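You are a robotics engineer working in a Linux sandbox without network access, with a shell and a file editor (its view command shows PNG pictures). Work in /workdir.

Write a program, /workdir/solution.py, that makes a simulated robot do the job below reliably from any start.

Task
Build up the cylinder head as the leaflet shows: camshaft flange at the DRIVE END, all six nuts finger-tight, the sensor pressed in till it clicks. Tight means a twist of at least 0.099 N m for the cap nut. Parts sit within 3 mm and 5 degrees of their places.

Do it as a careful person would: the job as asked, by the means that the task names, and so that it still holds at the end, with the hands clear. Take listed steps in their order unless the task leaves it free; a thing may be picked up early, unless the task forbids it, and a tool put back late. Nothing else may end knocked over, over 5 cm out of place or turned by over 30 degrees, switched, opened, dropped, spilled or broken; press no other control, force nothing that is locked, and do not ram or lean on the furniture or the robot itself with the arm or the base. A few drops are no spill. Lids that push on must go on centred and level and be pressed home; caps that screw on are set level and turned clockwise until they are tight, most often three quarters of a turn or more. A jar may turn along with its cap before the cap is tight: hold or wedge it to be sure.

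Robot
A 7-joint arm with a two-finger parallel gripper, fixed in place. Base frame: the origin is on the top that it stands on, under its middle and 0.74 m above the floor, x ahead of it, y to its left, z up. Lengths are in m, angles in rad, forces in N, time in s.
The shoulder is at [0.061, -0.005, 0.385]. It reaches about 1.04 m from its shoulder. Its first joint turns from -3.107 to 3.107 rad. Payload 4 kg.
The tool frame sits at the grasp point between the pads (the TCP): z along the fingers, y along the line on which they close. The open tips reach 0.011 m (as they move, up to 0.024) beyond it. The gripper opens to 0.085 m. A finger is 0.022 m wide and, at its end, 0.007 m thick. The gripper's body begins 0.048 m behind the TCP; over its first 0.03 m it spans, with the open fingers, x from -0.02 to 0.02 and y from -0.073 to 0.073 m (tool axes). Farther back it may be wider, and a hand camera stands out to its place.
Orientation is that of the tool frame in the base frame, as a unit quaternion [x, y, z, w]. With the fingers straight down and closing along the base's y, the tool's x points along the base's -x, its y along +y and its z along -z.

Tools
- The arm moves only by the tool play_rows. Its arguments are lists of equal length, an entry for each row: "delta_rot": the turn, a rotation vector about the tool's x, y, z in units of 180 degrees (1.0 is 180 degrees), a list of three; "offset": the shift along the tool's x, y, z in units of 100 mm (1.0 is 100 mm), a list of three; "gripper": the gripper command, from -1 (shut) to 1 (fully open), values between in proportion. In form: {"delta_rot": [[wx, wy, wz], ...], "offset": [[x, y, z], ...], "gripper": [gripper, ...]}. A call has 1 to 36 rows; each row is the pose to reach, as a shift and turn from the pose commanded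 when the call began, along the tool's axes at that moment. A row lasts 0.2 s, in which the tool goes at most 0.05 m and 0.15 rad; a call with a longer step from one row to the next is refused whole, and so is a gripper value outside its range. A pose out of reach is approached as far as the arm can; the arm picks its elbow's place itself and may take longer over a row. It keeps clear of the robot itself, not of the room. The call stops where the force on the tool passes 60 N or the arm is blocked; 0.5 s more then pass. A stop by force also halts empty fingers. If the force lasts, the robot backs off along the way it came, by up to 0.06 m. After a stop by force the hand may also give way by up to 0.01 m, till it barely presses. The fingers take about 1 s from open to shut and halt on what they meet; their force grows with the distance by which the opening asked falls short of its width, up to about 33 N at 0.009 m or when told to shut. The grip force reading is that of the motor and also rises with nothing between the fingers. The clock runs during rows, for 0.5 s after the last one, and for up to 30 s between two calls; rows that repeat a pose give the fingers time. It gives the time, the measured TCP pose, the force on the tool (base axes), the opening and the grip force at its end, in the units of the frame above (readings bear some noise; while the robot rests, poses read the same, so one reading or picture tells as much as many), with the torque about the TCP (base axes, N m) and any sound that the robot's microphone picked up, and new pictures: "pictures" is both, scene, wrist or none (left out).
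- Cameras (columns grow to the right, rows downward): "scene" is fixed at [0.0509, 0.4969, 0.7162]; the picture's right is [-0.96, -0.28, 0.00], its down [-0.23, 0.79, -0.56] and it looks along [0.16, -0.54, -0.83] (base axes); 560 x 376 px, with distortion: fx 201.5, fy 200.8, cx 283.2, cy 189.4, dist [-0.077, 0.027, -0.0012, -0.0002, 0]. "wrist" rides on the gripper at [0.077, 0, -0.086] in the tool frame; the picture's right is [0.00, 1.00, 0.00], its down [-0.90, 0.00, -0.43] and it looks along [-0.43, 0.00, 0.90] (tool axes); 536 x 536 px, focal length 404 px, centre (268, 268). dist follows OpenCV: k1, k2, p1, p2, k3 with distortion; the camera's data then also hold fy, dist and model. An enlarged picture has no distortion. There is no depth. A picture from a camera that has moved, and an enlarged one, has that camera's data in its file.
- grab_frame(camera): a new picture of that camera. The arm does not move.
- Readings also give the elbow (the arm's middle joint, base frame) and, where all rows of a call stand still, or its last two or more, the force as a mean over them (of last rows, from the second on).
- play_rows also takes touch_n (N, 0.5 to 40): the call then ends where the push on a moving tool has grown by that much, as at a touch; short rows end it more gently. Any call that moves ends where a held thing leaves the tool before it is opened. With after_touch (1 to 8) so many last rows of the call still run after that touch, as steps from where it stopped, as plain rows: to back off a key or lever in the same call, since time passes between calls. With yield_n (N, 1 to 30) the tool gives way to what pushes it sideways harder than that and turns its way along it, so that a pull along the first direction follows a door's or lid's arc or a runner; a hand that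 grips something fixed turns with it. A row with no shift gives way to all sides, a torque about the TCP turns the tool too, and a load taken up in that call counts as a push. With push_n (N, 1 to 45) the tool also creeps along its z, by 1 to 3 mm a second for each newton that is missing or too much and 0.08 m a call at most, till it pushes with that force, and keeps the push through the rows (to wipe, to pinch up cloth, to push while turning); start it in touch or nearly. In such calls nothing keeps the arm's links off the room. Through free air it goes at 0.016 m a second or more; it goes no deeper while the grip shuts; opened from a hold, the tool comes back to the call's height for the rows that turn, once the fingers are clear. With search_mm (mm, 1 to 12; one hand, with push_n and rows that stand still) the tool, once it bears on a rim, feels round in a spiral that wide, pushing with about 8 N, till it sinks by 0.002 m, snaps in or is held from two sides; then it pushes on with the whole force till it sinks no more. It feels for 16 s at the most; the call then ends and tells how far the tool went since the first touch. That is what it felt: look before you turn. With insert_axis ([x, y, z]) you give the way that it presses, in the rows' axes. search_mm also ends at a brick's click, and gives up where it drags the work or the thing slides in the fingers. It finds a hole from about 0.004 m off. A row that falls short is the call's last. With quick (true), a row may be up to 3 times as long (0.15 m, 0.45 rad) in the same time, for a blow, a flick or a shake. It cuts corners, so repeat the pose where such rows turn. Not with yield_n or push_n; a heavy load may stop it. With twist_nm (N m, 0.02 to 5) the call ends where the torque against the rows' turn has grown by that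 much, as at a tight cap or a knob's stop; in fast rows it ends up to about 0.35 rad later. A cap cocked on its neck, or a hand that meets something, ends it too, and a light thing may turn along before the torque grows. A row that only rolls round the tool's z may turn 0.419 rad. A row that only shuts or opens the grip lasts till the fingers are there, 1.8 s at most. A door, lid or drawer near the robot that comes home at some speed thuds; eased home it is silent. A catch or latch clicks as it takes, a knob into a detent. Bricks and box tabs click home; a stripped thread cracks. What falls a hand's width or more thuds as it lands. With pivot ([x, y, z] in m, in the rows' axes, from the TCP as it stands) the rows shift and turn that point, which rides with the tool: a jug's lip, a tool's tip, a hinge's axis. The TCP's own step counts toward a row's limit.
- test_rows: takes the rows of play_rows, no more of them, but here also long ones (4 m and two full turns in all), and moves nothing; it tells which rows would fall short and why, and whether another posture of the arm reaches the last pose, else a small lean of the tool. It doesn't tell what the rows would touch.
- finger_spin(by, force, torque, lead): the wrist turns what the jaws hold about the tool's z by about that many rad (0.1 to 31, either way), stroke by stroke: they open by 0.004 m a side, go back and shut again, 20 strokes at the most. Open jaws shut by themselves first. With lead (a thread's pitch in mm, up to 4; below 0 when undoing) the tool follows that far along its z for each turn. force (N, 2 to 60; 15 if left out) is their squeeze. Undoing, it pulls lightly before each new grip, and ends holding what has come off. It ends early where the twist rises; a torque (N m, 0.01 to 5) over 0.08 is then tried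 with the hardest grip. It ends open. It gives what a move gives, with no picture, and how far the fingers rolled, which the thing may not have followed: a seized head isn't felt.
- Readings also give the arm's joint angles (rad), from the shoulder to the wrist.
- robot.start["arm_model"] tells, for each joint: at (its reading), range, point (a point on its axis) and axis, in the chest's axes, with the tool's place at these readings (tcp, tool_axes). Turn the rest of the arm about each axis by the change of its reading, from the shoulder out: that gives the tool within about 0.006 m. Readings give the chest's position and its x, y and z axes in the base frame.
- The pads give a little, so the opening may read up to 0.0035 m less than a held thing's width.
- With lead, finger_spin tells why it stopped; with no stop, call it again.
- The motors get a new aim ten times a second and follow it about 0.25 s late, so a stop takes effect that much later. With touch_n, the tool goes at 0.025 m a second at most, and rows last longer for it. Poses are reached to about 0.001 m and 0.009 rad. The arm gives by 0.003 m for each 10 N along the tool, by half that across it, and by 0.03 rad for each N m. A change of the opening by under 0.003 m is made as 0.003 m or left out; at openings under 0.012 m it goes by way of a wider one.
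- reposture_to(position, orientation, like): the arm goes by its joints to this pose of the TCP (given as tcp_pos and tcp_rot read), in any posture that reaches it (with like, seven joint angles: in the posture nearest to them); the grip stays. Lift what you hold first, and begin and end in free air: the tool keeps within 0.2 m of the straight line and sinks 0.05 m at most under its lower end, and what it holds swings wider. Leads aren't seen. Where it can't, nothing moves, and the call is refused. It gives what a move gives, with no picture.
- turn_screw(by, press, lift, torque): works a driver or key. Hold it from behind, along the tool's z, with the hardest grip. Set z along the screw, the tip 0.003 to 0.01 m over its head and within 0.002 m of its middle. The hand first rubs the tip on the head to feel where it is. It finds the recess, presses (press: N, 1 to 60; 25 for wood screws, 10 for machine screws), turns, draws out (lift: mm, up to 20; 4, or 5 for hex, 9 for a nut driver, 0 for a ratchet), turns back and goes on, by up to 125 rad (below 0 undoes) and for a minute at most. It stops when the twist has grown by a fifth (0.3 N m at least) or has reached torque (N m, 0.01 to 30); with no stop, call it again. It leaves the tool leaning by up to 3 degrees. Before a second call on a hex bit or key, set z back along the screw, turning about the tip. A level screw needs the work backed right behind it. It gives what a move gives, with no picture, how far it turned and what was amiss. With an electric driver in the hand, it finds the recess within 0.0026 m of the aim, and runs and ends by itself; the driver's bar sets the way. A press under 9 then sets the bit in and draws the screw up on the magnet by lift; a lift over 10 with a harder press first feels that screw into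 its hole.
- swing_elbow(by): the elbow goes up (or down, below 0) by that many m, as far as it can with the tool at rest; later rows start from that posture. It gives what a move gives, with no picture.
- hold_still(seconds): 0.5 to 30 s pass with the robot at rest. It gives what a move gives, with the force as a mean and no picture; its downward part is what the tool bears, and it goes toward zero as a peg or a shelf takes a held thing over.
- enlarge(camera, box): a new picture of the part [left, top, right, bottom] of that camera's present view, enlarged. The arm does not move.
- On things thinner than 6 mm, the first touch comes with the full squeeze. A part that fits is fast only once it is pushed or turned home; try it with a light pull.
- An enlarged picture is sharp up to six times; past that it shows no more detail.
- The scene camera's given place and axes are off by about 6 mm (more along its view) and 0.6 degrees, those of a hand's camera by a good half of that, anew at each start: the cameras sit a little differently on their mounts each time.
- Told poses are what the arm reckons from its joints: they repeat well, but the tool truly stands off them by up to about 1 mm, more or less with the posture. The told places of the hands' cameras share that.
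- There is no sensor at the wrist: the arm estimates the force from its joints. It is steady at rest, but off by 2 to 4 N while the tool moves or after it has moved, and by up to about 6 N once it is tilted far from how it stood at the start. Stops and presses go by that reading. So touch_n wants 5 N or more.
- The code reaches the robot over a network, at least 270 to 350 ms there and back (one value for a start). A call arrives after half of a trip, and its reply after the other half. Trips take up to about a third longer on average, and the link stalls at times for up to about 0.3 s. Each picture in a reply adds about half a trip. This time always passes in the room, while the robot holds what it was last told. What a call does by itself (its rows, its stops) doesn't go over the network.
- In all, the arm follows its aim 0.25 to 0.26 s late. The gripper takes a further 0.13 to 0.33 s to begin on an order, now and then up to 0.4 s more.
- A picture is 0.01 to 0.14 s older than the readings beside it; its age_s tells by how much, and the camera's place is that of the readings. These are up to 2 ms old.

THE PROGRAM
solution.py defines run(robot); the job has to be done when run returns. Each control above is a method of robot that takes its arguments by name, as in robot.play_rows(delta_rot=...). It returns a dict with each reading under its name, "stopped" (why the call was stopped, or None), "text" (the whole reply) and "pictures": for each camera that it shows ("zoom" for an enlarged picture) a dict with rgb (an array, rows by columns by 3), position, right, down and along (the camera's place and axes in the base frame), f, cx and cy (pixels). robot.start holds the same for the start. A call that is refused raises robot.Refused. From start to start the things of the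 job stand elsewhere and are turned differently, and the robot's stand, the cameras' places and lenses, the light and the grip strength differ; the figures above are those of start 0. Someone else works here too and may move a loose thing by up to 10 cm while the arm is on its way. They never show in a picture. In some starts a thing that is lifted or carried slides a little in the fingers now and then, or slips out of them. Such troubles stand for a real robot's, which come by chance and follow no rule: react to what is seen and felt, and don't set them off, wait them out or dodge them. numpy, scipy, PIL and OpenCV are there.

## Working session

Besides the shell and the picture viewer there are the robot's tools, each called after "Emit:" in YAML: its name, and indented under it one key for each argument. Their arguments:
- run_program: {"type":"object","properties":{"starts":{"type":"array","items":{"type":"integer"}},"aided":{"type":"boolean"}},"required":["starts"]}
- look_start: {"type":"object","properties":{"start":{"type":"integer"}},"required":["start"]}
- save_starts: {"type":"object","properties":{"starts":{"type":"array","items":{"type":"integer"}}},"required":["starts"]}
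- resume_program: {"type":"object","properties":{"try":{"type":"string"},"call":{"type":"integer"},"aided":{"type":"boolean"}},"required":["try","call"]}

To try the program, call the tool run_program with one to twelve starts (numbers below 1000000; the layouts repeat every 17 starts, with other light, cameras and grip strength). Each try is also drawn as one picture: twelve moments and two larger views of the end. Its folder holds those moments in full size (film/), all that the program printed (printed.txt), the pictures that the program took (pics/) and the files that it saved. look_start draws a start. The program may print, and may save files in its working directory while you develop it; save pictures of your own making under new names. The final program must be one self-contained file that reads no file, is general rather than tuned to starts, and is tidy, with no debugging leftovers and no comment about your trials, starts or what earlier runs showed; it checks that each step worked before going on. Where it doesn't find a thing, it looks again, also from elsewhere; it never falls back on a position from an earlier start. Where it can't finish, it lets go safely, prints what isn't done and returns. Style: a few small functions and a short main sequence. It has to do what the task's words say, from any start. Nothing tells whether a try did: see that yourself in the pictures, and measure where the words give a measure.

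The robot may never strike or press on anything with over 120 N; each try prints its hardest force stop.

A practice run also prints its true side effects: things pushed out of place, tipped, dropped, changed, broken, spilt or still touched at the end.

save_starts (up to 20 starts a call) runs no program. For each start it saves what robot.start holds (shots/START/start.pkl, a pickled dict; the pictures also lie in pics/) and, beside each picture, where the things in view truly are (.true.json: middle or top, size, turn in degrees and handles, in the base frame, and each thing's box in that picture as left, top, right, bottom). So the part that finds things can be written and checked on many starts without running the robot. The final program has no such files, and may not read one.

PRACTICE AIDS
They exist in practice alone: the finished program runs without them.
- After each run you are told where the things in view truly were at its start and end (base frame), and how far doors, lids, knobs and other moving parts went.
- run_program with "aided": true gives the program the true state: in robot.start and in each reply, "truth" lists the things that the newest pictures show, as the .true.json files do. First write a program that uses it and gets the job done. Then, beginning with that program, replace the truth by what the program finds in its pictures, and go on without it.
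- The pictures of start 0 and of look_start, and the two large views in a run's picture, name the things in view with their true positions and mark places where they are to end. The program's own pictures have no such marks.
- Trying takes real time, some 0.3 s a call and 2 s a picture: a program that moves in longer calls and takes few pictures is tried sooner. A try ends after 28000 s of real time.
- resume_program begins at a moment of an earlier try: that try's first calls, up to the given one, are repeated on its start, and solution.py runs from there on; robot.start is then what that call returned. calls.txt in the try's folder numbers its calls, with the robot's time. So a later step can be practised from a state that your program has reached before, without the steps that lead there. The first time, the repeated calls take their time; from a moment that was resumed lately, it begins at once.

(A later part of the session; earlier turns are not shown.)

```bash
cd /workdir && cat dev/src/20_arm.py dev/src/30_bench.py
```

```text
# ---------------------------------------------------------------- the arm

class Arm:
    """Absolute moves and pictures on top of the robot's controls."""

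    def __init__(self, robot):
        self.robot, self.reply = robot, robot.start
        self.shoulder = np.array(robot.start["chest position"]) + [*robot.start["arm_model"]["point"][0][:2], 0]
        self.aim, self.opening, self.mount = self.pose, 0.085, np.zeros(6)
        self.clicked = False

    @property
    def pose(self):
        return Pose(self.reply["tcp_pos"], Rotation.from_quat(self.reply["tcp_rot"]).as_matrix())

    @property
    def width(self):
        return self.reply["width"]

    def call(self, control, **arguments):
        try:
            return getattr(self.robot, control)(**arguments)
        except self.robot.Refused as refusal:
            raise Mishap(f"{control} was refused: {refusal}") from refusal

    def look(self):
        return View(self.call("grab_frame", camera="wrist")["pictures"]["wrist"], self.pose, self.width, self.mount)

    def wrist(self, pose):
        """The way from the shoulder to the wrist."""
        return pose.pos - HAND_LENGTH * pose.rot[:, 2] - self.shoulder

    def strain(self, pose):
        """How near a pose takes the arm, elbow up, to its limits; infinite beyond them."""
        reach = self.wrist(pose)
        span = np.linalg.norm(reach)
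        if not 0.25 < span < 0.725 or np.hypot(*reach[:2]) < 0.15:
            return np.inf
        bend = np.arccos((span ** 2 - UPPER_ARM ** 2 - FOREARM ** 2) / (2 * UPPER_ARM * FOREARM))
        pitch = np.arccos(reach[2] / span) - np.arctan2(FOREARM * np.sin(bend), UPPER_ARM + FOREARM * np.cos(bend))
        hand = turn(-Y * (pitch + bend)) @ turn(-Z * heading(reach)) @ pose.rot
        swivel = np.arctan(hand[1, 2] / (hand[0, 2] + 1e-9)) if hand[2, 2] < 0.97 else 0.0
        last_joint = wrap(swivel - heading([hand[1, 1] + hand[0, 0], hand[1, 0] - hand[0, 1]]) + np.pi)
        roll = max(abs(self.polar(pose)[5]), abs(last_joint))
        eye = np.linalg.norm(self.shoulder + reach - self.robot.start["pictures"]["scene"]["position"])
        margins = np.array([(span - 0.25) / 0.06, (0.725 - span) / 0.03, (1.95 - np.arccos(np.clip(hand[2, 2], -1, 1))) / 0.2,
                            (2.9 - roll) / 0.4, (1.6 - heading(reach)) / 0.2, (eye - 0.1) / 0.06])
        sideways = (8 if hand[0, 2] > 0.25 else 30) * hand[1, 2] ** 2
        return np.inf if margins.min() < 0 else 3 * (np.clip(1 - margins, 0, 1) ** 2).sum() + 0.2 * roll + sideways

    def polar(self, pose):
        """A pose as bearing, radius and height of the TCP, tilt (two numbers) and roll; roll 0 has the camera outward."""
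        out = pose.pos - self.shoulder
        rot = turn(-Z * heading(out)) @ pose.rot
        hinge = np.cross(-Z, rot[:, 2])
        tilt = hinge * np.arccos(np.clip(-rot[2, 2], -1, 1)) / max(np.linalg.norm(hinge), 1e-9)
        return np.r_[heading(out), np.hypot(*out[:2]), pose.pos[2], tilt[:2], heading((turn(-tilt) @ rot)[:, 0])]

    def from_polar(self, c):
        rot = turn(Z * c[0]) @ turn([c[3], c[4], 0]) @ pointing_down(c[5])
        return Pose(self.shoulder + c[1] * level(c[0]), rot).at_height(c[2])

    def arc(self, end, via=(), step=0.047):
        """Poses from here to `end`, round the robot or over evenly spaced points, and never through the wrist's stop."""
        a, b = self.polar(self.aim), self.polar(end)
        a[5] -= 2 * np.pi * round((a[5] - self.reply["joint angles"][6]) / (2 * np.pi))
        places = np.array([a, *[self.polar(Pose(point, end.rot)) for point in via], b]).T[:2]
        for count in itertools.count(int(abs(b[5] - a[5]) / 0.15) + 1):
            track = np.linspace(a, b, count + 1).T
            track[:2] = [np.interp(np.linspace(0, len(via) + 1, count + 1), range(len(via) + 2), c) for c in places]
            poses = [self.from_polar(c) for c in track.T]
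            if all(row_length(p, q, step) < 1 for p, q in zip(poses, poses[1:])):
                return [self.aim] + [self.within_reach(pose) for pose in poses[1:-1]] + [end]

    def within_reach(self, pose):
        reach = self.wrist(pose) * [1, 1, 0]
        return pose.shifted(unit(reach) * np.clip(np.linalg.norm(reach), 0.28, 0.7) - reach)

    def play(self, rows, **options):
        """Pass through these poses; gives the reason for a stop, or None."""
        for i in range(0, len(rows), 36):
            steps, last = [self.aim.inverse() @ row for row in rows[i:i + 36]], rows[i:i + 36][-1]
            self.reply = self.call(
                "play_rows", delta_rot=[(turn_vector(s.rot) / np.pi).tolist() for s in steps],
                offset=[(s.pos * 10).tolist() for s in steps],
                gripper=[float(np.clip(self.opening / 0.0425 - 1, -1, 1))] * len(steps), **options)
            self.clicked |= "snap" in self.reply["text"] or "click" in self.reply["text"]
            stop = self.reply["stopped"] or ("out of reach" if "short by" in self.reply["text"] else None)
            if stop and "on the row's line" in self.reply["text"] and "touch_n" in options:
                way = unit(last.pos - self.aim.pos)
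                self.aim = last.shifted(way * (way @ (self.pose.pos - last.pos)))
            elif stop or "push_n" in options or row_length(last, self.pose) > 0.1:
                self.aim = self.pose
            else:
                self.aim = last.nudged(0.3 * difference(last, self.pose))
            if stop:
                return stop
        return None

    def move(self, *poses, step=0.047):
        """Go through free air, along straight lines from pose to pose."""
        stop = self.play(through([self.aim, *poses], step))
        if stop:
            raise Mishap(stop)

    def feel(self, pose, force=6):
        """Go straight towards a pose till something is touched; tells whether it was."""
        return bool(self.play(straight(self.aim, pose, 0.01), touch_n=force))

    def push(self, force, rows=2, **options):
        """Press straight down."""
        self.play([self.aim] * rows, push_n=force, insert_axis=(-self.aim.rot[2]).tolist(), **options)

    def grip(self, opening):
        self.opening = opening
        self.play([self.aim])

    def raise_elbow(self):
        """Bring the elbow back over the arm if it has drifted aside, towards the room's walls."""
        for _ in range(3):
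            if abs(unit(np.cross(Z, self.wrist(self.pose))) @ (self.reply["elbow"] - self.shoulder)) > 0.09:
                self.reply = self.call("swing_elbow", by=0.2)
                self.aim = self.pose

    @property
    def wrist_flipped(self):
        return abs(self.reply["joint angles"][4]) > 1.9 and self.reply["joint angles"][5] < 0

    def unwind(self):
        """Rise clear of everything and go by the joints to a plain posture."""
        bearing, radius = self.polar(self.aim)[:2]
        high = self.aim.shifted(level(bearing) * (np.clip(radius, 0.38, 0.55) - radius)).at_height(0.36)
        self.play(through([self.aim, self.aim.raised(0.1), high]))
        bearing = float(np.clip(bearing, -1, 0.7))
        home = self.from_polar([bearing, 0.45, 0.36, 0, 0, 0])
        self.reply = self.call("reposture_to", position=home.pos.tolist(), like=[bearing, 0.3, 0, 1.6, 0, 1.2, 0],
                               orientation=Rotation.from_matrix(home.rot).as_quat().tolist())
        self.aim = self.pose


def difference(a, b):
    """The nudge that takes pose a to pose b."""
    return np.r_[b.pos - a.pos, turn_vector(b.rot @ a.rot.T)]


def row_length(a, b, step=0.047):
    """The way from one pose to another, in longest rows."""
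    return max(np.linalg.norm(b.pos - a.pos) / step, np.linalg.norm(turn_vector(a.rot.T @ b.rot)) / 0.142)


def straight(start, end, step=0.04):
    """Rows along the straight line between two poses."""
    count = max(1, int(np.ceil(row_length(start, end, step))))
    return [start.nudged(difference(start, end) * i / count) for i in range(1, count + 1)]


def through(poses, step=0.047):
    return [row for a, b in zip(poses, poses[1:]) for row in straight(a, b, step)]


def camera_on(target, distance, yaw, lean):
    """The tool pose that has `target` in the middle of the hand camera's picture."""
    rot = pointing_down(yaw, lean)
    return Pose(target - distance * rot @ turn(-Y * CAMERA_PITCH) @ Z - rot @ CAMERA_AT, rot)


# ---------------------------------------------------------------- the bench and its survey

PARTS = {CAMSHAFT: 1, CAP: 3, TAPPET: 8, NUT: 6, SENSOR: 1}
SURVEY_SPOTS = ((-0.3, 0.17), (-0.5, 0.05), (-0.33, -0.13), (-0.1, -0.17), (0.13, -0.17), (0.4, -0.1), (0.42, 0.13), (0.1, 0.16))


class Bench:
    """What is known about the things on the bench."""

    def __init__(self):
        self.head, self.fixtures, self.loose, self.fitted, self.spots = Pose(), [], [], [], []
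        self.mishaps = 0

    def whim(self):
        """A random cost that makes plans vary the more, the oftener they have failed."""
        return RANDOM.random() * (0.5 + 1.5 * self.mishaps)

    def obstacles(self, *but):
        things = [thing for thing in self.fixtures + self.loose + self.fitted if thing not in but]
        return np.concatenate([solids(things), ROBOT_PLATE])

    def upright_obstacles(self, *but):
        """The obstacles for a hand that comes from above, with the space under the fitted camshaft's flange."""
        overhangs = [self.head.carry(UNDER_FLANGE) for thing in self.fitted if thing.kind is CAMSHAFT]
        return np.concatenate([self.obstacles(*but), *overhangs])

    def area(self, middle, half_x, half_y, z=0.0015):
        return np.vstack([[*middle[:2], z], (self.head.rot * [half_x, half_y, 0.001]).T])

    def whole(self):
        return self.area(self.head([0, 0.035, 0]), 0.6, 0.27)

    def missing(self, kind):
        return PARTS[kind] - sum(thing.kind is kind for thing in self.loose + self.fitted)


def route(arm, bench, end):
    """Points on a way to `end` that keeps beside the head, where a dropped part is easily taken again."""
    start, end = bench.head.inverse()([arm.aim.pos, end]) * [1, 1, 0]
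    ways = [[start, end]] + [[start, *corner, [end[0], y, 0], end] for y in (-0.12, 0.12)
                             for corner in ([], [[0.27 * np.sign(start[0]), y, 0]])]
    ways = [np.vstack([np.linspace(a, b, int(np.linalg.norm(b - a) / 0.02) + 1, endpoint=False)
                       for a, b in zip(way, way[1:])]) for way in map(np.array, ways)]

    def cost(points):
        over_head = (np.abs(points[:, :2]) < [0.23, 0.085]).all(axis=1)
        at_robot = np.linalg.norm((bench.head(points) - arm.shoulder)[:, :2], axis=1) < 0.27
        return (1 + 5 * over_head + 6 * at_robot).sum()

    return bench.head(min(ways, key=cost))[1:]


def low_path(arm, bench, goal, load, step):
    """Rows over to the goal, no higher than the things on the way ask."""
    moving, obstacles = hand_boxes(arm.width), np.concatenate([bench.obstacles(), LOW_CLUTTER])
    if load is None:
        path = arm.arc(goal)
    else:
        path, moving = arm.arc(goal, route(arm, bench, goal.pos), step), np.concatenate([moving, load])
        path[1:-1] = [pose.at_height(0) for pose in path[1:-1]]
    levels, needed = np.arange(0.4, 0.04, -0.01), []
    for pose in path:
        free = clearances([pose.at_height(z) for z in levels], moving, obstacles).min(axis=(1, 2)) > 0.014
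        needed.append(max(pose.pos[2], levels[max(np.argmin(np.r_[free, False]) - 1, 0)]))
    return through([arm.aim, *[pose.at_height(max(needed[max(i - 1, 0):i + 2])) for i, pose in enumerate(path)], goal], step)


def travel(arm, bench, goal, load=None, step=0.047):
    """Go to the goal, a second time from a plain posture if need be; `load` is the bulk of what the hand holds."""
    for first in (True, False):
        stop = arm.play(low_path(arm, bench, goal, load, step))
        if not stop:
            arm.raise_elbow()
        if first and (stop == "out of reach" or not stop and arm.wrist_flipped):
            arm.unwind()
        elif stop:
            raise Mishap(stop)
        else:
            return


def view_from_above(arm, bench, spot, distance):
    """A picture with `spot` in its middle, from as nearly straight above as the arm can."""
    bearing, roll_now = heading(spot - arm.shoulder), arm.polar(arm.aim)[5]
    options = [(camera_on(spot, distance, bearing + roll, lean), 4 * abs(lean - CAMERA_PITCH) + 0.5 * abs(roll - roll_now))
               for roll in np.arange(-2.8, 2.81, 0.4) for lean in (CAMERA_PITCH, 0.22, 0, -0.2)]
    costs = pose_costs(arm, [pose for pose, _ in options], hand_boxes(0.085), bench.obstacles()) + [c for _, c in options]
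    if np.isinf(costs.min()):
        return []
    arm.opening = 0.085
    travel(arm, bench, options[costs.argmin()][0])
    return [arm.look()]


def find_head(arm, bench):
    """Look round till the head shows; then fix its pose and the camera's mount from all sides."""
    side, views = np.sign(arm.reply["joint angles"][6]), []

    def look_down(bearing, radius, height, roll):
        arm.move(*arm.arc(arm.from_polar([bearing, radius, height, 0, 0, side * roll])))
        arm.raise_elbow()
        views.append(arm.look())
        return match_bolt_holes(views)

    arm.raise_elbow()
    fan = itertools.product((0.42, 0.3, 0.55), (0.3, -0.3, 0.8, -0.8, 1.2, -1.3))
    head = next(filter(None, (look_down(bearing, radius, 0.36, 0.6) for radius, bearing in fan)), None)
    if head is None:
        raise Failed("the cylinder head is nowhere to be seen")
    bearing, radius = arm.polar(head)[:2]
    for roll in (2.2, 0.75, -0.75, -2.2):
        head = look_down(bearing, radius, 0.3, roll)
    head, arm.mount = calibrate(views, head)
    bench.head = sensor_end_forward(views, head)
    return views


def survey(arm, bench):
    """Find the head, what stands round it, and the parts."""
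    views = find_head(arm, bench)
    for x, y in SURVEY_SPOTS:
        views += view_from_above(arm, bench, bench.head([x, y, 0]), 0.42)
    bench.head, arm.mount = calibrate(views, bench.head)
    bench.fixtures = [Thing(HEAD, bench.head)]
    bench.fixtures += guesses(LEAFLET, 0, views, bench.area(bench.head([0, 0.285, 0]), 0.6, 0.165), bench.obstacles(), 1)
    bench.fixtures += find(STAND, views, bench.whole(), bench.obstacles())
    rest = find(REST, views, bench.whole(), bench.obstacles())
    for kind in PARTS:
        bench.loose += recognise(bench, kind, views, bench.whole(), [1 if kind in (CAMSHAFT, SENSOR) else 0])
    bench.fixtures += rest
    bench.loose.sort(key=lambda thing: -clearances([thing.pose], thing.kind.solid, bench.obstacles(thing), 0.05).min())
    bench.spots = flat_spots(bench, views)


def flat_spots(bench, views):
    """Places on the bench round which no edge shows, such as that of a mat."""
    field, corner = mosaic(views, bench.area(bench.head([0, -0.04, 0]), 0.52, 0.13, 0), 0, bench.obstacles(), edge_field)
    edges = cv2.dilate(np.linalg.norm(cv2.blur(field, (7, 7)), axis=2), np.ones((41, 41)))[::15, ::15, None]
    return corner(np.argwhere(edges < np.quantile(edges, 0.4))[:, [1, 0, 2]] * 15 * MAP_PIXEL)


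def recognise(bench, kind, views, area, ways):
    """The parts of a kind that are not yet accounted for and show in these pictures."""
    if kind is SENSOR:
        for stand in [thing for thing in bench.fixtures if thing.kind is STAND]:
            sensor = best_fit(Thing(SENSOR, stand.pose.raised(0.016)), views, bench.obstacles(), 0)
            if sensor.score > 0.4:
                return [sensor]
    rests = [thing for thing in bench.fixtures if thing.kind is REST and kind is CAMSHAFT]
    return find(kind, views, area, bench.obstacles(*rests), bench.missing(kind), ways)


def search(arm, bench, kind, last=None):
    """Look for a missing part: round the place where it was last known, else over the whole bench."""
    if last:
        near, size, distance = last.pose.pos * [1, 1, 0], *((0.35, 0.42) if kind is CAMSHAFT else (0.18, 0.34))
        away = np.sign(bench.head.inverse()(near)[1]) * bench.head.rot[:, 1]
        spots, area = near + [0.08 * bench.head.rot[:, 0], -0.08 * bench.head.rot[:, 0], 0.06 * away], bench.area(near, size, size)
    else:
        spots, area, distance = bench.head([[x, y, 0] for x, y in SURVEY_SPOTS]), bench.whole(), 0.42
    views = [view for spot in spots for view in view_from_above(arm, bench, spot, distance)]
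    areas = [area] if kind is CAMSHAFT else [area, bench.area(bench.head.pos, 0.205, 0.06, DECK_Z)]
    found = [thing for area in areas for thing in recognise(bench, kind, views, area, [0, 1] if kind is TAPPET else kind.heights)]
    if last and last.pose.pos[2] > DECK_Z - 0.01:
        found.append(locate(last, views, bench.obstacles(), 0.004))
    for thing in sorted(found, key=lambda thing: -thing.score):
        if bench.missing(kind) and thing.plausible and not overlaps(thing, solids(bench.loose)):
            bench.loose.insert(0, thing)
```

```bash
cd /workdir && cat dev/src/40_plan.py dev/src/50_handle.py
```

```text
# ---------------------------------------------------------------- planning a pick and place

@dataclass
class Move:
    """A way to take a thing and put it somewhere."""
    cost: float
    hold: Pose          # the tool's pose in the thing's frame
    width: float
    opening: float = 0.085
    exact: bool = True  # whether the thing will sit squarely between the pads
    goal: Pose = None   # the thing's pose at the end
    final: bool = False  # whether that is its seat


def pose_costs(arm, poses, moving, obstacles, least_gap=-0.001):
    """How awkward and cramped each tool pose is; infinite where it can't be."""
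    costs = np.array([max(arm.strain(pose), arm.strain(pose.raised(HOVER))) if pose(CAMERA_NOSE)[2] > 0.008 else np.inf
                      for pose in poses])
    obstacles = np.concatenate([obstacles, ROBOT_COLUMNS, BENCH_TOP])
    for chunk in np.array_split(np.flatnonzero(np.isfinite(costs)), len(poses) // 100 + 1):
        if len(chunk):
            gaps = clearances([poses[i] for i in chunk], moving, obstacles, 0.008).min(axis=1)
            costs[chunk] += np.where(gaps < least_gap, np.inf, ((0.008 - gaps) / 0.003) ** 2).sum(axis=1)
    return costs


def loose_grips(thing):
    """Grips from all round, for just moving a thing that lies too cramped for a proper one."""
    corners = thing.kind.edges[:, 0]
    axes = [thing.pose.rot.T @ level(yaw) for yaw in np.arange(24) * np.pi / 12]
    return ([(axis, 0.002 * np.ceil(np.ptp(corners @ axis) / 0.002), np.zeros(3), 20) for axis in axes]
            + [(*grip[:3], grip[3] + 12) for grip in thing.kind.grips])


def holds(thing, grips):
    """All ways to lay the fingers on a thing with these grips, as it lies."""
    kind, pose, upward = thing.kind, thing.pose, thing.upward
    leans = np.radians([0, 8, -8, 15, -15, 22, -22, 30, -30, 45, -45, 60, -60])
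    asides = (0, 0.005, -0.005) if grips is kind.grips else (0, 0.005, -0.005, 0.009, -0.009)
    for axis, width, point, cost in grips:
        across = pose.rot @ axis
        if abs(across[2]) > 0.55 or width > 0.078:
            continue
        down = unit(across * (across @ upward) - upward)
        upright = np.c_[np.cross(across, down), across, down]
        for lean, aside in [(0, 0)] if kind is CAMSHAFT else itertools.product(leans, asides):
            rot = upright @ turn(Y * lean)
            corner = [-0.011 * np.clip(lean / (np.pi / 4), -1, 1), 0, tip_reach(width)]
            tool = Pose(pose(point) + upright @ [aside, 0, -kind.tips[thing.quarters]] - rot @ corner, rot)
            if abs(aside) < 0.007 or (abs(lean) < 0.6 and aside * lean <= 0):
                yield Move(cost + 8 * (abs(lean) + abs(across[2])) + 1000 * abs(aside), pose.inverse() @ tool, width,
                           exact=grips is kind.grips)


def picks(arm, bench, thing, grips):
    """The holds that can be reached, cheapest first, with a few for each lean."""
    found, obstacles, options = [], bench.upright_obstacles(thing), list(holds(thing, grips))
    for width in {move.width for move in options}:
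        moves = [move for move in options if move.width == width]
        for spare, penalty in ((0.016, 0), (0.008, 4)):
            opening = min(width + spare, 0.085)
            hand = np.concatenate([hand_boxes(opening), hand_boxes(width)[0:4:2]])
            costs = pose_costs(arm, [thing.pose @ move.hold for move in moves], hand, obstacles)
            found += [replace(move, cost=move.cost + cost + penalty + bench.whim(), opening=opening)
                      for move, cost in zip(moves, costs) if np.isfinite(cost)]
    seen = Counter()
    for move in sorted(found, key=lambda move: move.cost):
        key = (move.width, *np.round((thing.pose @ move.hold).rot[2], 1))
        seen[key] += 1
        if seen[key] <= 2:
            yield move


def best_move(arm, bench, thing, options, goals, lift):
    """The cheapest pair of a hold and a goal; the hand must have room with the thing `lift` above the goal."""
    best, obstacles = Move(np.inf, Pose(), 0), bench.obstacles(thing)
    for move in options:
        usable = [goal for goal in goals if goal.rot[2] @ move.hold.rot[:, 2] < -0.45 and abs(goal.rot[2] @ move.hold.rot[:, 1]) < 0.55]
        if move.cost < best.cost and usable:
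            tools = [goal.raised(lift) @ move.hold for goal in usable]
            costs = move.cost + pose_costs(arm, tools, hand_boxes(move.width + 0.008), obstacles)
            costs += [6 * angle_between(tool.rot[:, 2], -Z) + bench.whim() for tool in tools]
            if costs.min() < best.cost:
                best = replace(move, cost=costs.min(), goal=usable[costs.argmin()])
    return best


def free_spots(arm, bench, thing):
    """Places between the parts where there is room to put a thing down and take it again."""
    probe = boxes(((-20, 20), (-20, 20), (10, 30)))
    room = clearances([Pose(spot) for spot in bench.spots], probe, bench.obstacles(thing), 0.08).min(axis=(1, 2))
    bearings, radii = np.array([arm.polar(Pose(spot, pointing_down(0)))[:2] for spot in bench.spots]).T
    costs = (-4 * room + (np.abs(radii - 0.5) - 0.08).clip(0) + 0.5 * (np.abs(bearings) - 0.8).clip(0)
             + 0.4 * np.linalg.norm(bench.spots - thing.pose.pos, axis=1) + [0.06 * bench.whim() for _ in room])
    return bench.spots[np.argsort(costs)[:2]]


def onward(arm, bench, thing, seat, spots):
    """The best move of a thing into its seat or, if it is tipped, a quarter turn nearer upright; None if it is too awkward."""
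    kind, options = thing.kind, list(picks(arm, bench, thing, thing.kind.grips))
    if thing.quarters == min(kind.heights):
        seats = [seat @ spun(2 * np.pi * i / kind.turns) for i in range(kind.turns)]
        move = replace(best_move(arm, bench, thing, options, seats, kind.slack / 2), final=True)
        return move if move.goal and move.cost < options[0].cost + 60 else None
    goals = [Pose(spot) @ spun(yaw) @ kind.resting(thing.quarters - 1) @ spun(half)
             for spot in spots for yaw in np.arange(12) * np.pi / 6 for half in (0, np.pi)]
    move = best_move(arm, bench, thing, options, goals, 0.008)
    return move if move.cost < 45 else None


def plan(arm, bench, thing, seat):
    """How to move a thing next: onward if that can be, else to a spot from which it can go on."""
    spots = free_spots(arm, bench, thing)
    move = onward(arm, bench, thing, seat, spots)
    if move:
        return move
    options = list(picks(arm, bench, thing, thing.kind.grips))
    if thing.kind is not CAMSHAFT and not (options and options[0].cost < 20):
        options += picks(arm, bench, thing, loose_grips(thing))
    shifts = shift_moves(arm, bench, thing, options, spots)
    for move in shifts[:8]:
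        with supposed(thing, move.goal):
            if onward(arm, bench, thing, seat, spots):
                return move
    return shifts[0] if shifts else shove_move(arm, bench, thing)


@contextmanager
def supposed(thing, pose):
    real, thing.pose = thing.pose, pose
    yield
    thing.pose = real


def shift_moves(arm, bench, thing, options, spots):
    """Ways to put a thing on one of the spots with the same side up, cheapest first."""
    resting = Pose(Z * thing.kind.heights[thing.quarters], shortest_turn(thing.upward, Z) @ thing.pose.rot)
    moves = [best_move(arm, bench, thing, options, [Pose(spot) @ spun(yaw) @ resting for spot in spots], 0.008)
             for yaw in np.arange(12) * np.pi / 6]
    return sorted([move for move in moves if move.goal], key=lambda move: move.cost)


def shove_goals(arm, bench, thing):
    """For each way along the bench, the nearest place to which a thing can slide and where it can be taken."""
    obstacles = bench.obstacles(thing)
    least = min(clearances([thing.pose], thing.kind.solid, obstacles).min(), 0) - 0.001
    for way in level(heading(bench.head.rot[:, 0])) @ np.array([turn(Z * i * np.pi / 4) for i in range(8)]):
        for goal in [thing.pose.shifted(way * distance) for distance in np.arange(0.03, 0.2, 0.025)]:
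            if clearances([goal], thing.kind.solid, obstacles).min() < least:
                break
            with supposed(thing, goal):
                pick = next(picks(arm, bench, thing, thing.kind.grips), None)
            if pick and pick.cost < 30:
                yield goal
                break


def best_shove(arm, bench, thing, goal):
    """How to set the shut fingertips behind a thing to push it to `goal`, by a random search that narrows down."""
    corners, way = thing.pose(thing.kind.edges[:, 0]), goal.pos - thing.pose.pos
    axes = turn(Z * heading(way))
    rear = Pose(thing.pose.pos + unit(way) * ((corners - thing.pose.pos) @ unit(way)).min(), axes).at_height(corners[:, 2].min())
    low, high = np.array([[-0.03, -0.009, 0.004, -0.8, -0.8, -4], [-0.008, 0.009, 0.55 * np.ptp(corners[:, 2]), 0.8, 0.8, 4]])

    def tool(x):
        rot = turn([x[3], x[4], 0]) @ pointing_down(x[5])
        return rear @ Pose(x[:3] + Z * (np.abs(rot[2, :2]) @ [0.011, 0.0075]) - tip_reach(0) * rot[:, 2], rot)

    def costs(samples, least_gap):
        tools = [tool(x) for x in samples]
        return (samples[:, 2] * 500 + np.abs(samples[:, [1, 3, 4]]) @ [500, 6, 6] + sum(
            pose_costs(arm, [pose.shifted(share * way) for pose in tools], hand_boxes(0), obstacles, least_gap)
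            for share, obstacles in ((0, bench.upright_obstacles()), (0.5, bench.obstacles(thing)), (1, bench.upright_obstacles(thing)))))

    samples = RANDOM.uniform(low, high, (600, 6))
    for spread in (0.1, 0.06, 0.04, 0.02, 0.01):
        best = samples[np.argsort(costs(samples, -1))[:10]]
        samples = np.vstack([best, (np.repeat(best, 20, 0) + RANDOM.normal(0, spread, (200, 6)) * (high - low)).clip(low, high)])
    final = costs(samples, -0.007)
    return Move(final.min() + 100 * np.linalg.norm(way), thing.pose.inverse() @ tool(samples[final.argmin()]), 0, 0, goal=goal)


def shove_move(arm, bench, thing):
    """The best way to push a thing that the fingers can't get round to a place where they can."""
    moves = [best_shove(arm, bench, thing, goal) for goal in shove_goals(arm, bench, thing)]
    if not any(np.isfinite(move.cost) for move in moves):
        raise Lost(f"there is no room to take the {thing.kind.name}", thing)
    return min(moves, key=lambda move: move.cost)


# ---------------------------------------------------------------- handling parts

def look_at(bench, thing, views):
    """The thing's pose in these pictures, near where it is thought to be."""
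    obstacles = bench.obstacles(thing)
    seen = [locate(thing, views, obstacles, 0.007 if thing.kind is CAMSHAFT else 0.004)]
    if thing.kind is not CAMSHAFT:
        floor = thing.pose.pos[2] - thing.kind.heights[thing.quarters]
        seen += find(thing.kind, views, bench.area(thing.pose.pos, 0.05, 0.05, floor), obstacles, 1, [thing.quarters])
    best = max(seen, key=lambda other: other.score - 4 * np.linalg.norm(other.pose.pos - thing.pose.pos))
    print(" look", thing.kind.name, [round(t.score, 2) for t in seen], (difference(thing.pose, best.pose) * 1000).round())
    if not best.plausible:
        raise Lost(f"the {thing.kind.name} is not where it was", thing)
    if best.kind is TAPPET and wrong_side_up(best, views[0], obstacles):
        return best.pose @ Pose(rot=turn(Y * np.pi))
    if best.kind.yaw_span == 0:
        return Pose(best.pose.pos, shortest_turn(thing.pose.rot[:, 2], best.pose.rot[:, 2]) @ thing.pose.rot)
    return best.pose


def approach(arm, bench, thing, seat):
    """Bring the open hand over a thing, looking and planning anew till the plan fits what is seen."""
    views = view_from_above(arm, bench, thing.pose.pos, 0.28) if thing.fallen else []
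    if views:
        thing.pose = look_at(bench, thing, views)
    for _ in range(4):
        move = plan(arm, bench, thing, seat)
        print(" plan", thing.kind.name, f"q{thing.quarters} c{move.cost:.0f} w{move.width * 1000:.0f}", move.exact, move.final)
        arm.opening = move.opening
        planned = thing.pose @ move.hold
        travel(arm, bench, planned.raised(HOVER))
        thing.pose = look_at(bench, thing, views + [arm.look()])
        tool = thing.pose @ move.hold
        room = pose_costs(arm, [planned, tool], hand_boxes(move.opening), bench.upright_obstacles(thing))
        if row_length(planned, tool, 0.006) < 1 and room[1] < room[0] + 10:
            return move
    raise Mishap(f"the {thing.kind.name} shows differently at each look")


def grasp(arm, thing, move):
    """Close the fingers on a thing; on the camshaft they slide off its middle journal into the gap beside it."""
    along = thing.pose.rot[:, 2] * (thing.kind is CAMSHAFT)
    tool = (thing.pose @ move.hold).shifted(0.005 * along)
    arm.move(tool.raised(HOVER - 0.015))
    if arm.feel(tool, 8) and arm.pose.pos[2] > tool.pos[2] + 0.002:
        raise Lost(f"the fingers met something above the {thing.kind.name}", thing)
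    arm.grip(0)
    for slide in (0.007, 0.003, 0.003, 0.003):
        if thing.kind is CAMSHAFT and 0.023 < arm.width < 0.028:
            arm.grip(0.029)
            arm.move(arm.aim.shifted(-slide * along))
            arm.grip(0)
    if not -(0.0036 if move.exact else 0.3 * move.width) < arm.width - move.width < 0.002:
        let_go(arm, thing.kind, move.opening)
        raise Lost(f"the fingers did not close well on the {thing.kind.name}", thing)
    move.width = min(move.width, arm.width + 0.001)


def shove(arm, thing, move):
    """Push a thing along the bench with the shut fingertips."""
    arm.feel(thing.pose @ move.hold, 8)
    end = (move.goal @ move.hold).shifted(0.012 * unit(move.goal.pos - thing.pose.pos))
    arm.feel(end.at_height(arm.aim.pos[2]), 12)
    thing.pose = move.goal.shifted((arm.aim.pos - end.pos) * [1, 1, 0])
    arm.move(arm.aim.raised(HOVER))


def carry(arm, bench, kind, move, goal):
    """Take the held thing to `goal`."""
    travel(arm, bench, goal @ move.hold, move.hold.inverse().carry(kind.solid), 0.025 if kind is CAMSHAFT else 0.047)
    if not holding(arm, move):
        raise Mishap(f"the {kind.name} has left the fingers")


def holding(arm, move):
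    return arm.width > move.width - 0.005 and "left the tool" not in arm.reply["text"]


def correct_hold(arm, bench, kind, move, view):
    """See how the held thing really sits between the pads, for it may have slid."""
    tool = arm.pose
    for shifts, slides, pitches in (([0], (0, 3, 6), [0]), ((-6, -3, 0, 3, 6), (-3, 0, 3, 6), (-0.2, 0, 0.2))):
        starts = [np.r_[x / 1000 * X - slide / 1000 * tool.rot[2], pitch * Y]
                  for x, slide, pitch in itertools.product(shifts, slides, pitches)]
        seen = max((fit(Thing(kind, tool @ move.hold.inverse()), [view], bench.obstacles(), HELD_DOUBT, tool.rot, start)
                    for start in starts), key=lambda thing: thing.score)
        print(" held", kind.name, round(seen.score, 2), (difference(move.hold.inverse(), tool.inverse() @ seen.pose) * 1000).round(1))
        if seen.score > kind.held_score:
            break
    if seen.score < 0.6 * kind.held_score:
        raise Mishap(f"the {kind.name} sits badly in the fingers")
    move.hold = seen.pose.inverse() @ tool


def let_go(arm, kind, opening):
    """Open the fingers, on the camshaft till they are clear of its lobes, and rise."""
    arm.grip(0.06 if kind is CAMSHAFT else min(opening, 0.085))
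    arm.move(arm.aim.raised(HOVER))


def set_aside(arm, bench, kind, move):
    """Put the held thing down on the bench."""
    carry(arm, bench, kind, move, move.goal.raised(0.025))
    arm.feel((move.goal @ move.hold).raised(-0.004))
    bench.loose.insert(0, Thing(kind, arm.pose @ move.hold.inverse()))


def head_shift(bench, view):
    """How the head's pose, as this picture has it, differs from that of the survey."""
    return fit(Thing(HEAD, bench.head), [view], bench.obstacles(), HEAD_DOUBT).pose @ bench.head.inverse()


def insert(arm, bench, kind, move):
    """Lower the held thing into its seat, feeling for the way in if need be."""
    carry(arm, bench, kind, move, move.goal.raised(kind.entry + 0.02))
    for attempt in range(3):
        view = arm.look()
        correct_hold(arm, bench, kind, move, view)
        tool = head_shift(bench, view) @ move.goal @ move.hold
        arm.move(tool.raised(kind.entry + 0.008))
        arm.feel(tool.raised(-0.003))
        if arm.pose.pos[2] > tool.pos[2] + kind.slack:
            arm.push(10, search_mm=4)
        print(" left", round(1000 * (arm.pose.pos[2] - tool.pos[2]), 1))
        if arm.pose.pos[2] < tool.pos[2] + kind.slack:
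            return
        arm.move(arm.aim.at_height(tool.pos[2] + kind.entry + 0.02))
    raise Mishap(f"the {kind.name} does not go in")


def inspect(arm, bench, kind, seat, most=0.0018):
    """The seat as seen and the part's height above it. A part that sits askew or higher than `most` is loose again."""
    view, obstacles = arm.look(), bench.obstacles()
    seat = head_shift(bench, view) @ seat
    seen = max((fit(Thing(kind, seat.raised(height) @ spun(yaw)), [view], obstacles, SEATED_DOUBT)
                for height in np.arange(0, most, 0.0025) for yaw in {0, kind.yaw_span / 3, -kind.yaw_span / 3}),
               key=lambda thing: thing.score)
    askew, height = best_fit(seen, [view], obstacles), seen.pose.pos[2] - seat.pos[2]
    print(" seated", kind.name, round(seen.score, 2), round(height * 1000, 1), round(askew.score, 2), (difference(seen.pose, askew.pose) * 1000).round(1))
    if seen.score > 0.75 * max(kind.least_score, askew.score) and height < most:
        return seat, height
    if not askew.plausible:
        raise Lost(f"the {kind.name} is not in its place", seen)
    bench.loose.insert(0, askew)
    raise Loose(f"the {kind.name} is not home")
```

```bash
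cd /workdir && cat dev/src/55_finish.py dev/src/60_job.py; cat dev/lib.py dev/crop.py dev/ed.py dev/build.sh dev/c.sh dev/sum.sh; ls /tmp/*.py
```

```text
# ---------------------------------------------------------------- camshaft, nuts and sensor

def check_flange(arm, bench, seat):
    """Make sure that the seated camshaft has its flange at the drive end; if not, it is loose again."""
    views = [view for x in (-0.17, 0.17) for view in view_from_above(arm, bench, seat([0, 0, x]), 0.32)]
    camshaft = right_way_round(Thing(CAMSHAFT, seat), views, bench.obstacles())
    if camshaft.pose.rot[:, 2] @ seat.rot[:, 2] < 0:
        bench.loose.insert(0, camshaft)
        raise Loose("the camshaft lies end for end")


def turning_range(arm, bench, stud, hold):
    """How far the hand can turn clockwise about a stud from this hold."""
    poses = [stud @ spun(-i * np.pi / 12) @ hold for i in range(25)]
    free = np.isfinite(pose_costs(arm, poses, hand_boxes(0.022), bench.obstacles()))
    return max(np.argmin(np.r_[free, False]) - 1, 0) * np.pi / 12


def stroke(arm, stud, angle, sink=0.0, **options):
    """Turn the hand clockwise about a stud, following its thread; tells whether something stopped it."""
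    count = int(np.ceil(abs(angle) / (0.18 if arm.aim.rot[2, 2] < -0.9999 else 0.14)))
    rows = [(stud @ spun(-angle * share) @ stud.inverse() @ arm.aim).raised(-(angle * LEAD + sink) * share)
            for share in np.arange(1, count + 1) / count]
    return arm.play(rows, **options)


def catch_thread(arm, bench, seat):
    """Give a nut that has just been set on its stud a first turn."""
    stroke(arm, seat, np.clip(turning_range(arm, bench, seat, seat.inverse() @ arm.aim), 0.1, 2.0), 0.0005)


def spanner_hold(arm, bench, stud):
    """The hold on a nut that allows the longest strokes, upright if that can be, and their length."""
    options = []
    for lean, yaw in itertools.product((0, 0.15, -0.15, 0.25, -0.25, 0.35, -0.35), np.arange(12) * np.pi / 6):
        rot = stud.rot.T @ pointing_down(yaw, lean)
        hold = Pose((0.011 * abs(lean) - 0.002) * Z - rot[:, 2] * tip_reach(0.013), rot)
        sweep = min((turning_range(arm, bench, stud, hold) - 0.1) // (np.pi / 3), 4) * np.pi / 3
        middle = arm.strain(stud @ spun(-sweep / 2) @ hold)
        options.append((sweep * (1 if lean else 3) - abs(lean) - 0.1 * middle, hold, sweep))
    return max(options, key=lambda option: option[0])[1:]


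def run_nut_down(arm, bench, stud):
    """Screw a nut down stroke by stroke; tells whether it got so tight that it forced the pads apart."""
    hold, sweep = spanner_hold(arm, bench, stud)
    start, widths, tight = stud @ hold, [0.013], False
    arm.opening = 0.022
    travel(arm, bench, start.raised(0.03))
    for _ in range(int(60 / max(sweep, 1))):
        arm.move(start)
        arm.grip(0)
        widths.append(arm.width)
        if stroke(arm, stud, sweep, 0.0006, twist_nm=0.25):
            stroke(arm, stud, 0.12)
            tight = 0.0004 < arm.width - min(widths) < 0.0013
        print(" torque", arm.reply["wrist_torque"], widths[-1], arm.width)
        arm.grip(0.022)
        if tight:
            break
        stroke(arm, stud, 0.3 - (heading(start.rot[:, 1]) - heading(arm.aim.rot[:, 1]) + 0.3) % (2 * np.pi) - 0.001)
    arm.move(arm.aim.raised(HOVER))
    return tight


def screw_down(arm, bench, seat):
    stud, _ = inspect(arm, bench, NUT, seat, 0.0101)
    for _ in range(3):
        tight = run_nut_down(arm, bench, stud)
        stud, height = inspect(arm, bench, NUT, seat, 0.0101)
        if tight and height < 0.0015:
            return
    raise Failed("a nut does not get tight")


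def press(arm, bench, spot, extra):
    """Press on a spot with the shut fingertips, with 45 N and then by `extra` metres more."""
    tools = [Pose(spot - rot[:, 2] * tip_reach(0), rot) for lean in (0, 0.15, -0.15, 0.3, -0.3)
             for rot in [pointing_down(yaw, lean) for yaw in np.arange(12) * np.pi / 6]]
    costs = pose_costs(arm, [tool.raised(0.012) for tool in tools], hand_boxes(0), bench.obstacles())
    tool = tools[np.argmin(costs + [30 * angle_between(tool.rot[:, 2], -Z) for tool in tools])]
    arm.grip(0)
    travel(arm, bench, tool.raised(0.025))
    arm.feel(tool.raised(-0.003))
    arm.push(45, 6)
    if extra:
        arm.play([arm.aim.raised(-extra)])
    arm.move(tool.raised(HOVER))
    arm.grip(0.06)


def press_home(arm, bench, seat):
    bore, _ = inspect(arm, bench, SENSOR, seat, 0.0076)
    for extra in (0, 0.002, 0.003):
        press(arm, bench, bore([0, 0, 0.023]), extra)
        bore, height = inspect(arm, bench, SENSOR, seat, 0.0076)
        if arm.clicked and height < 0.0018:
            return
    raise Failed("the sensor does not click home")


# ---------------------------------------------------------------- the job

def next_part(arm, bench, kind):
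    for _ in range(3):
        for thing in bench.loose:
            if thing.kind is kind:
                return thing
        search(arm, bench, kind)
    raise Failed(f"no {kind.name} is to be seen")


def move_part(arm, bench, kind, seat):
    """Take a part and leave it in its seat, or on the bench if it needs a new grip; tells whether it is in the seat."""
    thing = next_part(arm, bench, kind)
    move = approach(arm, bench, thing, seat.raised(0.008) if kind is NUT else seat)
    if move.width == 0:
        shove(arm, thing, move)
        return False
    grasp(arm, thing, move)
    bench.loose.remove(thing)
    arm.clicked = False
    try:
        (insert if move.final else set_aside)(arm, bench, kind, move)
        if move.final and kind is NUT:
            catch_thread(arm, bench, seat)
    except Mishap as mishap:
        thing.pose = arm.pose @ move.hold.inverse()
        if holding(arm, move):
            print(f"{mishap}; putting it down")
            put_away(arm, bench, thing, move)
            move.final = False
        elif np.linalg.norm((thing.pose.pos - seat.pos)[:2]) > 0.015 or not move.final:
            raise Lost(f"the {kind.name} slipped out of the fingers", thing)
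    let_go(arm, kind, move.width + 0.01)
    return move.final


def put_away(arm, bench, thing, move):
    """Put a held thing back on the bench; failing that, set it down where it is."""
    for aside in shift_moves(arm, bench, thing, [move], free_spots(arm, bench, thing))[:2]:
        with suppress(Mishap):
            if holding(arm, move):
                return set_aside(arm, bench, thing.kind, aside)
    if holding(arm, move):
        arm.feel(arm.aim.at_height(0))
    thing.pose = arm.pose @ move.hold.inverse()
    let_go(arm, thing.kind, move.width + 0.01)
    raise Lost(f"the {thing.kind.name} was let go on the way", thing)


def finish(arm, bench, kind, seat):
    """Fasten a part that has been put into its seat, and see that it is home."""
    if kind is NUT:
        screw_down(arm, bench, seat)
    elif kind is SENSOR:
        press_home(arm, bench, seat)
    else:
        inspect(arm, bench, kind, seat)
    if kind is CAMSHAFT:
        check_flange(arm, bench, seat)
    bench.fitted.append(Thing(kind, seat))


def fit_part(arm, bench, kind, seat):
    """Bring a part of this kind into the seat and fasten it, mending what goes wrong on the way."""
    lost, placed, bench.mishaps = None, False, 0
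    for _ in range(20):
        try:
            if lost:
                search(arm, bench, kind, lost if bench.mishaps % 4 else None)
                lost = None
            if placed:
                view_from_above(arm, bench, seat.pos, 0.25)
            placed = placed or move_part(arm, bench, kind, seat)
            if placed:
                return finish(arm, bench, kind, seat)
        except Mishap as mishap:
            print(f"{mishap}; trying again")
            bench.mishaps += 1
            placed = placed and not isinstance(mishap, Loose)
            lost = mishap.thing if isinstance(mishap, Lost) else lost
            bench.loose = [thing for thing in bench.loose if thing is not lost]
            arm.play(straight(arm.aim, arm.aim.raised(HOVER)))
            arm.raise_elbow()
    raise Failed(f"the {kind.name} would not go into its place")


def withdraw(arm):
    """Set down whatever the fingers still hold, and lift the hand clear."""
    if arm.opening == 0 and arm.width > 0.004:
        arm.feel(arm.aim.at_height(0))
        arm.grip(arm.width + 0.01)
    arm.play(straight(arm.aim, arm.aim.at_height(max(arm.aim.pos[2], 0.3))))


def steps():
    """The parts and their seats in the head's frame, in the leaflet's order."""
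    yield from [(TAPPET, Pose([x, 0, DECK_Z - 0.003])) for x in BORES_X]
    yield CAMSHAFT, Pose([0, 0, SADDLE_Z], turn(Y * np.pi / 2))
    yield from [(CAP, Pose([x, 0, SADDLE_Z + 0.011])) for x in SADDLES_X]
    yield from [(NUT, Pose([x, y, NUT_TIGHT_Z])) for x in SADDLES_X for y in (-STUD_Y, STUD_Y)]
    yield SENSOR, Pose([*SENSOR_BORE, DECK_Z + 0.007])


def run(robot):
    arm, bench = Arm(robot), Bench()
    try:
        survey(arm, bench)
        for kind, seat in steps():
            fit_part(arm, bench, kind, bench.head @ seat)
    except (Failed, Mishap) as reason:
        left = Counter(kind.name for kind, _ in list(steps())[len(bench.fitted):])
        print(f"Stopped: {reason}. Not fitted: {dict(left)}")
    with suppress(Mishap):
        withdraw(arm)
import glob,pickle,json,sys
exec(''.join(open(f).read() for f in sorted(glob.glob('/workdir/dev/src/*.py'))))
np.set_printoptions(precision=4,suppress=True,linewidth=170)
sys.path.insert(0,'/workdir/dev')
from mont import mont
def rundir(n,s=None): return glob.glob(f'/workdir/runs/{n:03d}_start{s if s is not None else "*"}')[0]
def load(n,s=None):
    d=rundir(n,s); L=pickle.load(open(d+'/log.pkl','rb'))
    for i,l in enumerate(L):
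        if 'pic' in l and 'rgb' not in l['pic']: l['pic']['rgb']=cv2.imread(f'{d}/p{i}.jpg')[...,::-1].copy()
    return L
def mkview(l,mount=None):
    m=mount if mount is not None else l.get('mount'); m=np.zeros(6) if m is None else m
    return View(l['pic'],Pose(l['p'],l['R']),l['width'],m)
class Fake:
    def __init__(s,st): s.start=st
def fakearm(s=0): return Arm(Fake(pickle.load(open(f'/workdir/shots/{s}/start.pkl','rb'))))
SURVEY=survey
def survey(s): return load({1:10,0:11}.get(s,12 if s<10 else 13),s)
def truths(L):
    T=[]
    for l in [dict(truth=L[-1]['start'].get('truth'))]+L[:-1]:
        t=l.get('truth')
        if not t: continue
        if isinstance(t,dict): t=sum(t.values(),[]) if all(isinstance(v,list) for v in t.values()) else t
        for e in t:
            m=e['centre']
            if not any(q['name']==e['name'] and np.linalg.norm(np.array(q['centre'])-m)<0.008 for q in T): T.append(e)
    return T
def ortho(v,frame,ur,vr,res,grid=0.01,axes=(0,1),gamma=0.7):
    u=np.arange(ur[0],ur[1],res); w=np.arange(vr[1],vr[0],-res)
    P=np.zeros((len(w),len(u),3)); P[...,axes[0]]=u[None]; P[...,axes[1]]=w[:,None]
    im=v.sample(v.rgb.astype(np.float32),v.project(frame(P)))[...,::-1]
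    im=(255*(np.clip(im,0,255)/255.)**gamma).astype(np.uint8).copy()
    if grid:
        o=im.copy()
        for g in np.arange(np.ceil(ur[0]/grid),ur[1]/grid):
            x=int(round((g*grid-ur[0])/res)); cv2.line(o,(x,0),(x,9999),(0,255,0),1); cv2.putText(im,str(int(round(g*grid*1000))),(x+1,10),0,0.4,(0,0,255),1)
        for g in np.arange(np.ceil(vr[0]/grid),vr[1]/grid):
            y=int(round((vr[1]-g*grid)/res)); cv2.line(o,(0,y),(9999,y),(0,255,0),1); cv2.putText(im,str(int(round(g*grid*1000))),(1,y-1),0,0.4,(0,0,255),1)
        im=cv2.addWeighted(im,0.8,o,0.2,0)
    return im
DB=pickle.load(open('/workdir/dev/db.pkl','rb'))

KINDS={'bucket tappet':TAPPET,'bearing cap':CAP,'cap nut':NUT,'camshaft sensor':SENSOR,'camshaft':CAMSHAFT,'camshaft rest':REST,'sensor stand':STAND}
def true_thing(t):
    k=KINDS[t['name']]; p=Pose(t['centre'],turn(Z*np.radians(t['yaw'])))
    if k is CAMSHAFT: p=p@Pose([0.0125,0,0],turn(Y*np.pi/2))
    if k is REST: p=p.at_height(0)
    if k is SENSOR and t['tilt']>45: p=p@Pose(rot=turn(Y*np.radians(95)))
    return Thing(k,p)
def overlay(v,things,box=None,scale=1,obst=None):
    im=(255*(v.rgb[...,::-1]/255.)**0.7).astype(np.uint8); im=cv2.resize(im,None,fx=scale,fy=scale,interpolation=cv2.INTER_CUBIC)
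    for t in things:
        e=visible_edges(v,t.pose.carry(t.kind.edges),np.zeros((0,4,3)) if obst is None else obst)
        for p in v.project(e[:,0]): cv2.circle(im,tuple(np.round(((p+0.5)*scale-0.5)*8).astype(int).tolist()),10,(0,0,255),-1,cv2.LINE_AA,3)
    return im
def views_of(s):
    L=survey(s); m=np.array(DB[s]['mount'])
    return [mkview(l,m) for l in L[:-1]]

HEAD_SOLID=HEAD.solid; ROBOT_SOLID=np.concatenate([ROBOT_PLATE,ROBOT_COLUMNS])
COUNT={CAMSHAFT:1,REST:1,STAND:1,CAP:3,TAPPET:8,NUT:6,SENSOR:1}
def bench_of(s):
    d=pickle.load(open(f'/workdir/dev/found{s}.pkl','rb')); K={k.name:k for k in KINDS.values()}
    b=Bench(); b.head=Pose(*d['head']); b.fixtures=[Thing(HEAD,b.head),Thing(LEAFLET,Pose(*d['leaf']))]
    for n,p,R,sc in d['things']: (b.loose if K[n] in PARTS else b.fixtures).append(Thing(K[n],Pose(p,R),sc))
    b.spots=d['spots']
    return b

ALLK={k.name:k for k in (TAPPET,CAMSHAFT,CAP,NUT,SENSOR,REST,STAND,LEAFLET,HEAD)}
def bench_at(l):
    d=l['state']; b=Bench(); b.head=Pose(*d['head'])
    for k in ('fixtures','loose','fitted'): setattr(b,k,[Thing(ALLK[n],Pose(p,R),sc) for n,p,R,sc in d[k]])
    b.spots=b.head(np.array([[x,y,0] for x in np.arange(-0.55,0.55,0.04) for y in np.arange(-0.18,0.18,0.04)]))
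    return b
exec(open('/workdir/dev/lib.py').read())
import time
cv2.setNumThreads(1)
def crop(v,t,txt,sz=150,span=0.075,draw=True):
    p=v.project(t.pose.pos); d=np.linalg.norm(v.camera.pos-t.pose.pos)
    k=sz/(span*v.f/d); M=np.array([[k,0,sz/2-k*p[0]],[0,k,sz/2-k*p[1]]])
    im=cv2.warpAffine((255*(v.rgb[...,::-1]/255.)**0.7).astype(np.uint8),M,(sz,sz),flags=cv2.INTER_CUBIC)
    e=facing(t.pose.carry(t.kind.edges),v.camera.pos)
    if draw:
        for q in v.project(e[:,0]): cv2.circle(im,tuple((k*(q-p)+sz/2).round().astype(int).tolist()),0,(0,0,255),-1)
    cv2.putText(im,txt,(2,12),0,0.42,(0,255,255),1); return im
def sheet(rows,sz=150):
    n=max(map(len,rows)); cv2.imwrite('/workdir/dev/a.png',np.vstack([np.hstack(r+[np.zeros((sz,sz,3),np.uint8)]*(n-len(r))) for r in rows]))
def seeing(L,idx,p,ob):
    out=[]
    for i in idx:
        if i<len(L) and 'pic' in L[i]:
            v=mkview(L[i])
            if v.inside(v.project(p),15) and not hidden(v.camera.pos,np.array([p]),np.concatenate([v.fingers,ob]))[0]: out.append((i,v))
    return out
def sub(f,a,b,n=1):
    import glob
    p=glob.glob(f'/workdir/dev/src/{f}*')[0]; s=open(p).read(); assert s.count(a)>=1,(f,a); assert n==0 or s.count(a)==1,('many',f,a); open(p,'w').write(s.replace(a,b))
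def fn(f,name,text):
    """replace a top-level function (or append it)"""
    import glob,re
    p=glob.glob(f'/workdir/dev/src/{f}*')[0]; s=open(p).read()
    m=re.search(r'^def '+name+r'\(.*?(?=^\S|\Z)',s,re.S|re.M)
    t=text.strip('\n')+'\n\n\n' if text.strip() else ''
    if m:
        m=re.search(r'^def '+name+r'\(.*?(?=^(?:def |class |@|# --|[A-Z_]+ =)|\Z)',s,re.S|re.M); s=s[:m.start()]+t+s[m.end():]
    else: s=s.rstrip('\n')+'\n\n\n'+t
    open(p,'w').write(s)
#!/bin/bash
cd /workdir; cat dev/src/*.py > solution.py
if [ -n "$1" ]; then cat dev/debug.py "$@" dev/quiet.py >> solution.py; fi
python3 -m py_compile solution.py && wc -l solution.py
#!/bin/bash
# dev/c.sh run_start pattern before after [nth]
r=${1%%_*}; f=/workdir/runs/$(printf %03d $((10#$r)))_start${1##*_}/out.txt
n=$(grep -n "$2" $f | sed -n "${5:-1}p" | cut -d: -f1); a=$((n-$3)); [ $a -lt 1 ] && a=1
sed -n "$a,$((n+$4))p" $f | sed 's/; the commanded pose[^|]*//; s/mean force: \[[^]]*\]//; s/the force on the tool changed by as much as was asked/TOUCH/; s/np.float64//g; s/ j\[[^]]*\]//; s/out of reach, approached as far as the arm can/OOR/' | cut -c1-${W:-140}
#!/bin/bash
# dev/sum.sh run : mishaps per start
for d in /workdir/runs/$(printf %03d $((10#$1)))_start*; do echo "== ${d##*start} $(grep -o ' t[0-9]* H' $d/out.txt | tail -1) unwinds $(grep -c reposture $d/out.txt) maxelbow $(grep -o ' e-\?[0-9]* j' $d/out.txt | tr -d 'ej -' | sort -n | tail -1)"; grep -nv '^ ' $d/out.txt | cut -c1-${W:-130} | head -${N:-12}; done
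/tmp/cf.py
/tmp/d.py
/tmp/e.py
/tmp/lt.py
/tmp/lt2.py
/tmp/nut.py
/tmp/q.py
/tmp/sv.py
/tmp/sw.py
/tmp/sw2.py
/tmp/sw3.py
/tmp/sw4.py
/tmp/sw5.py
```

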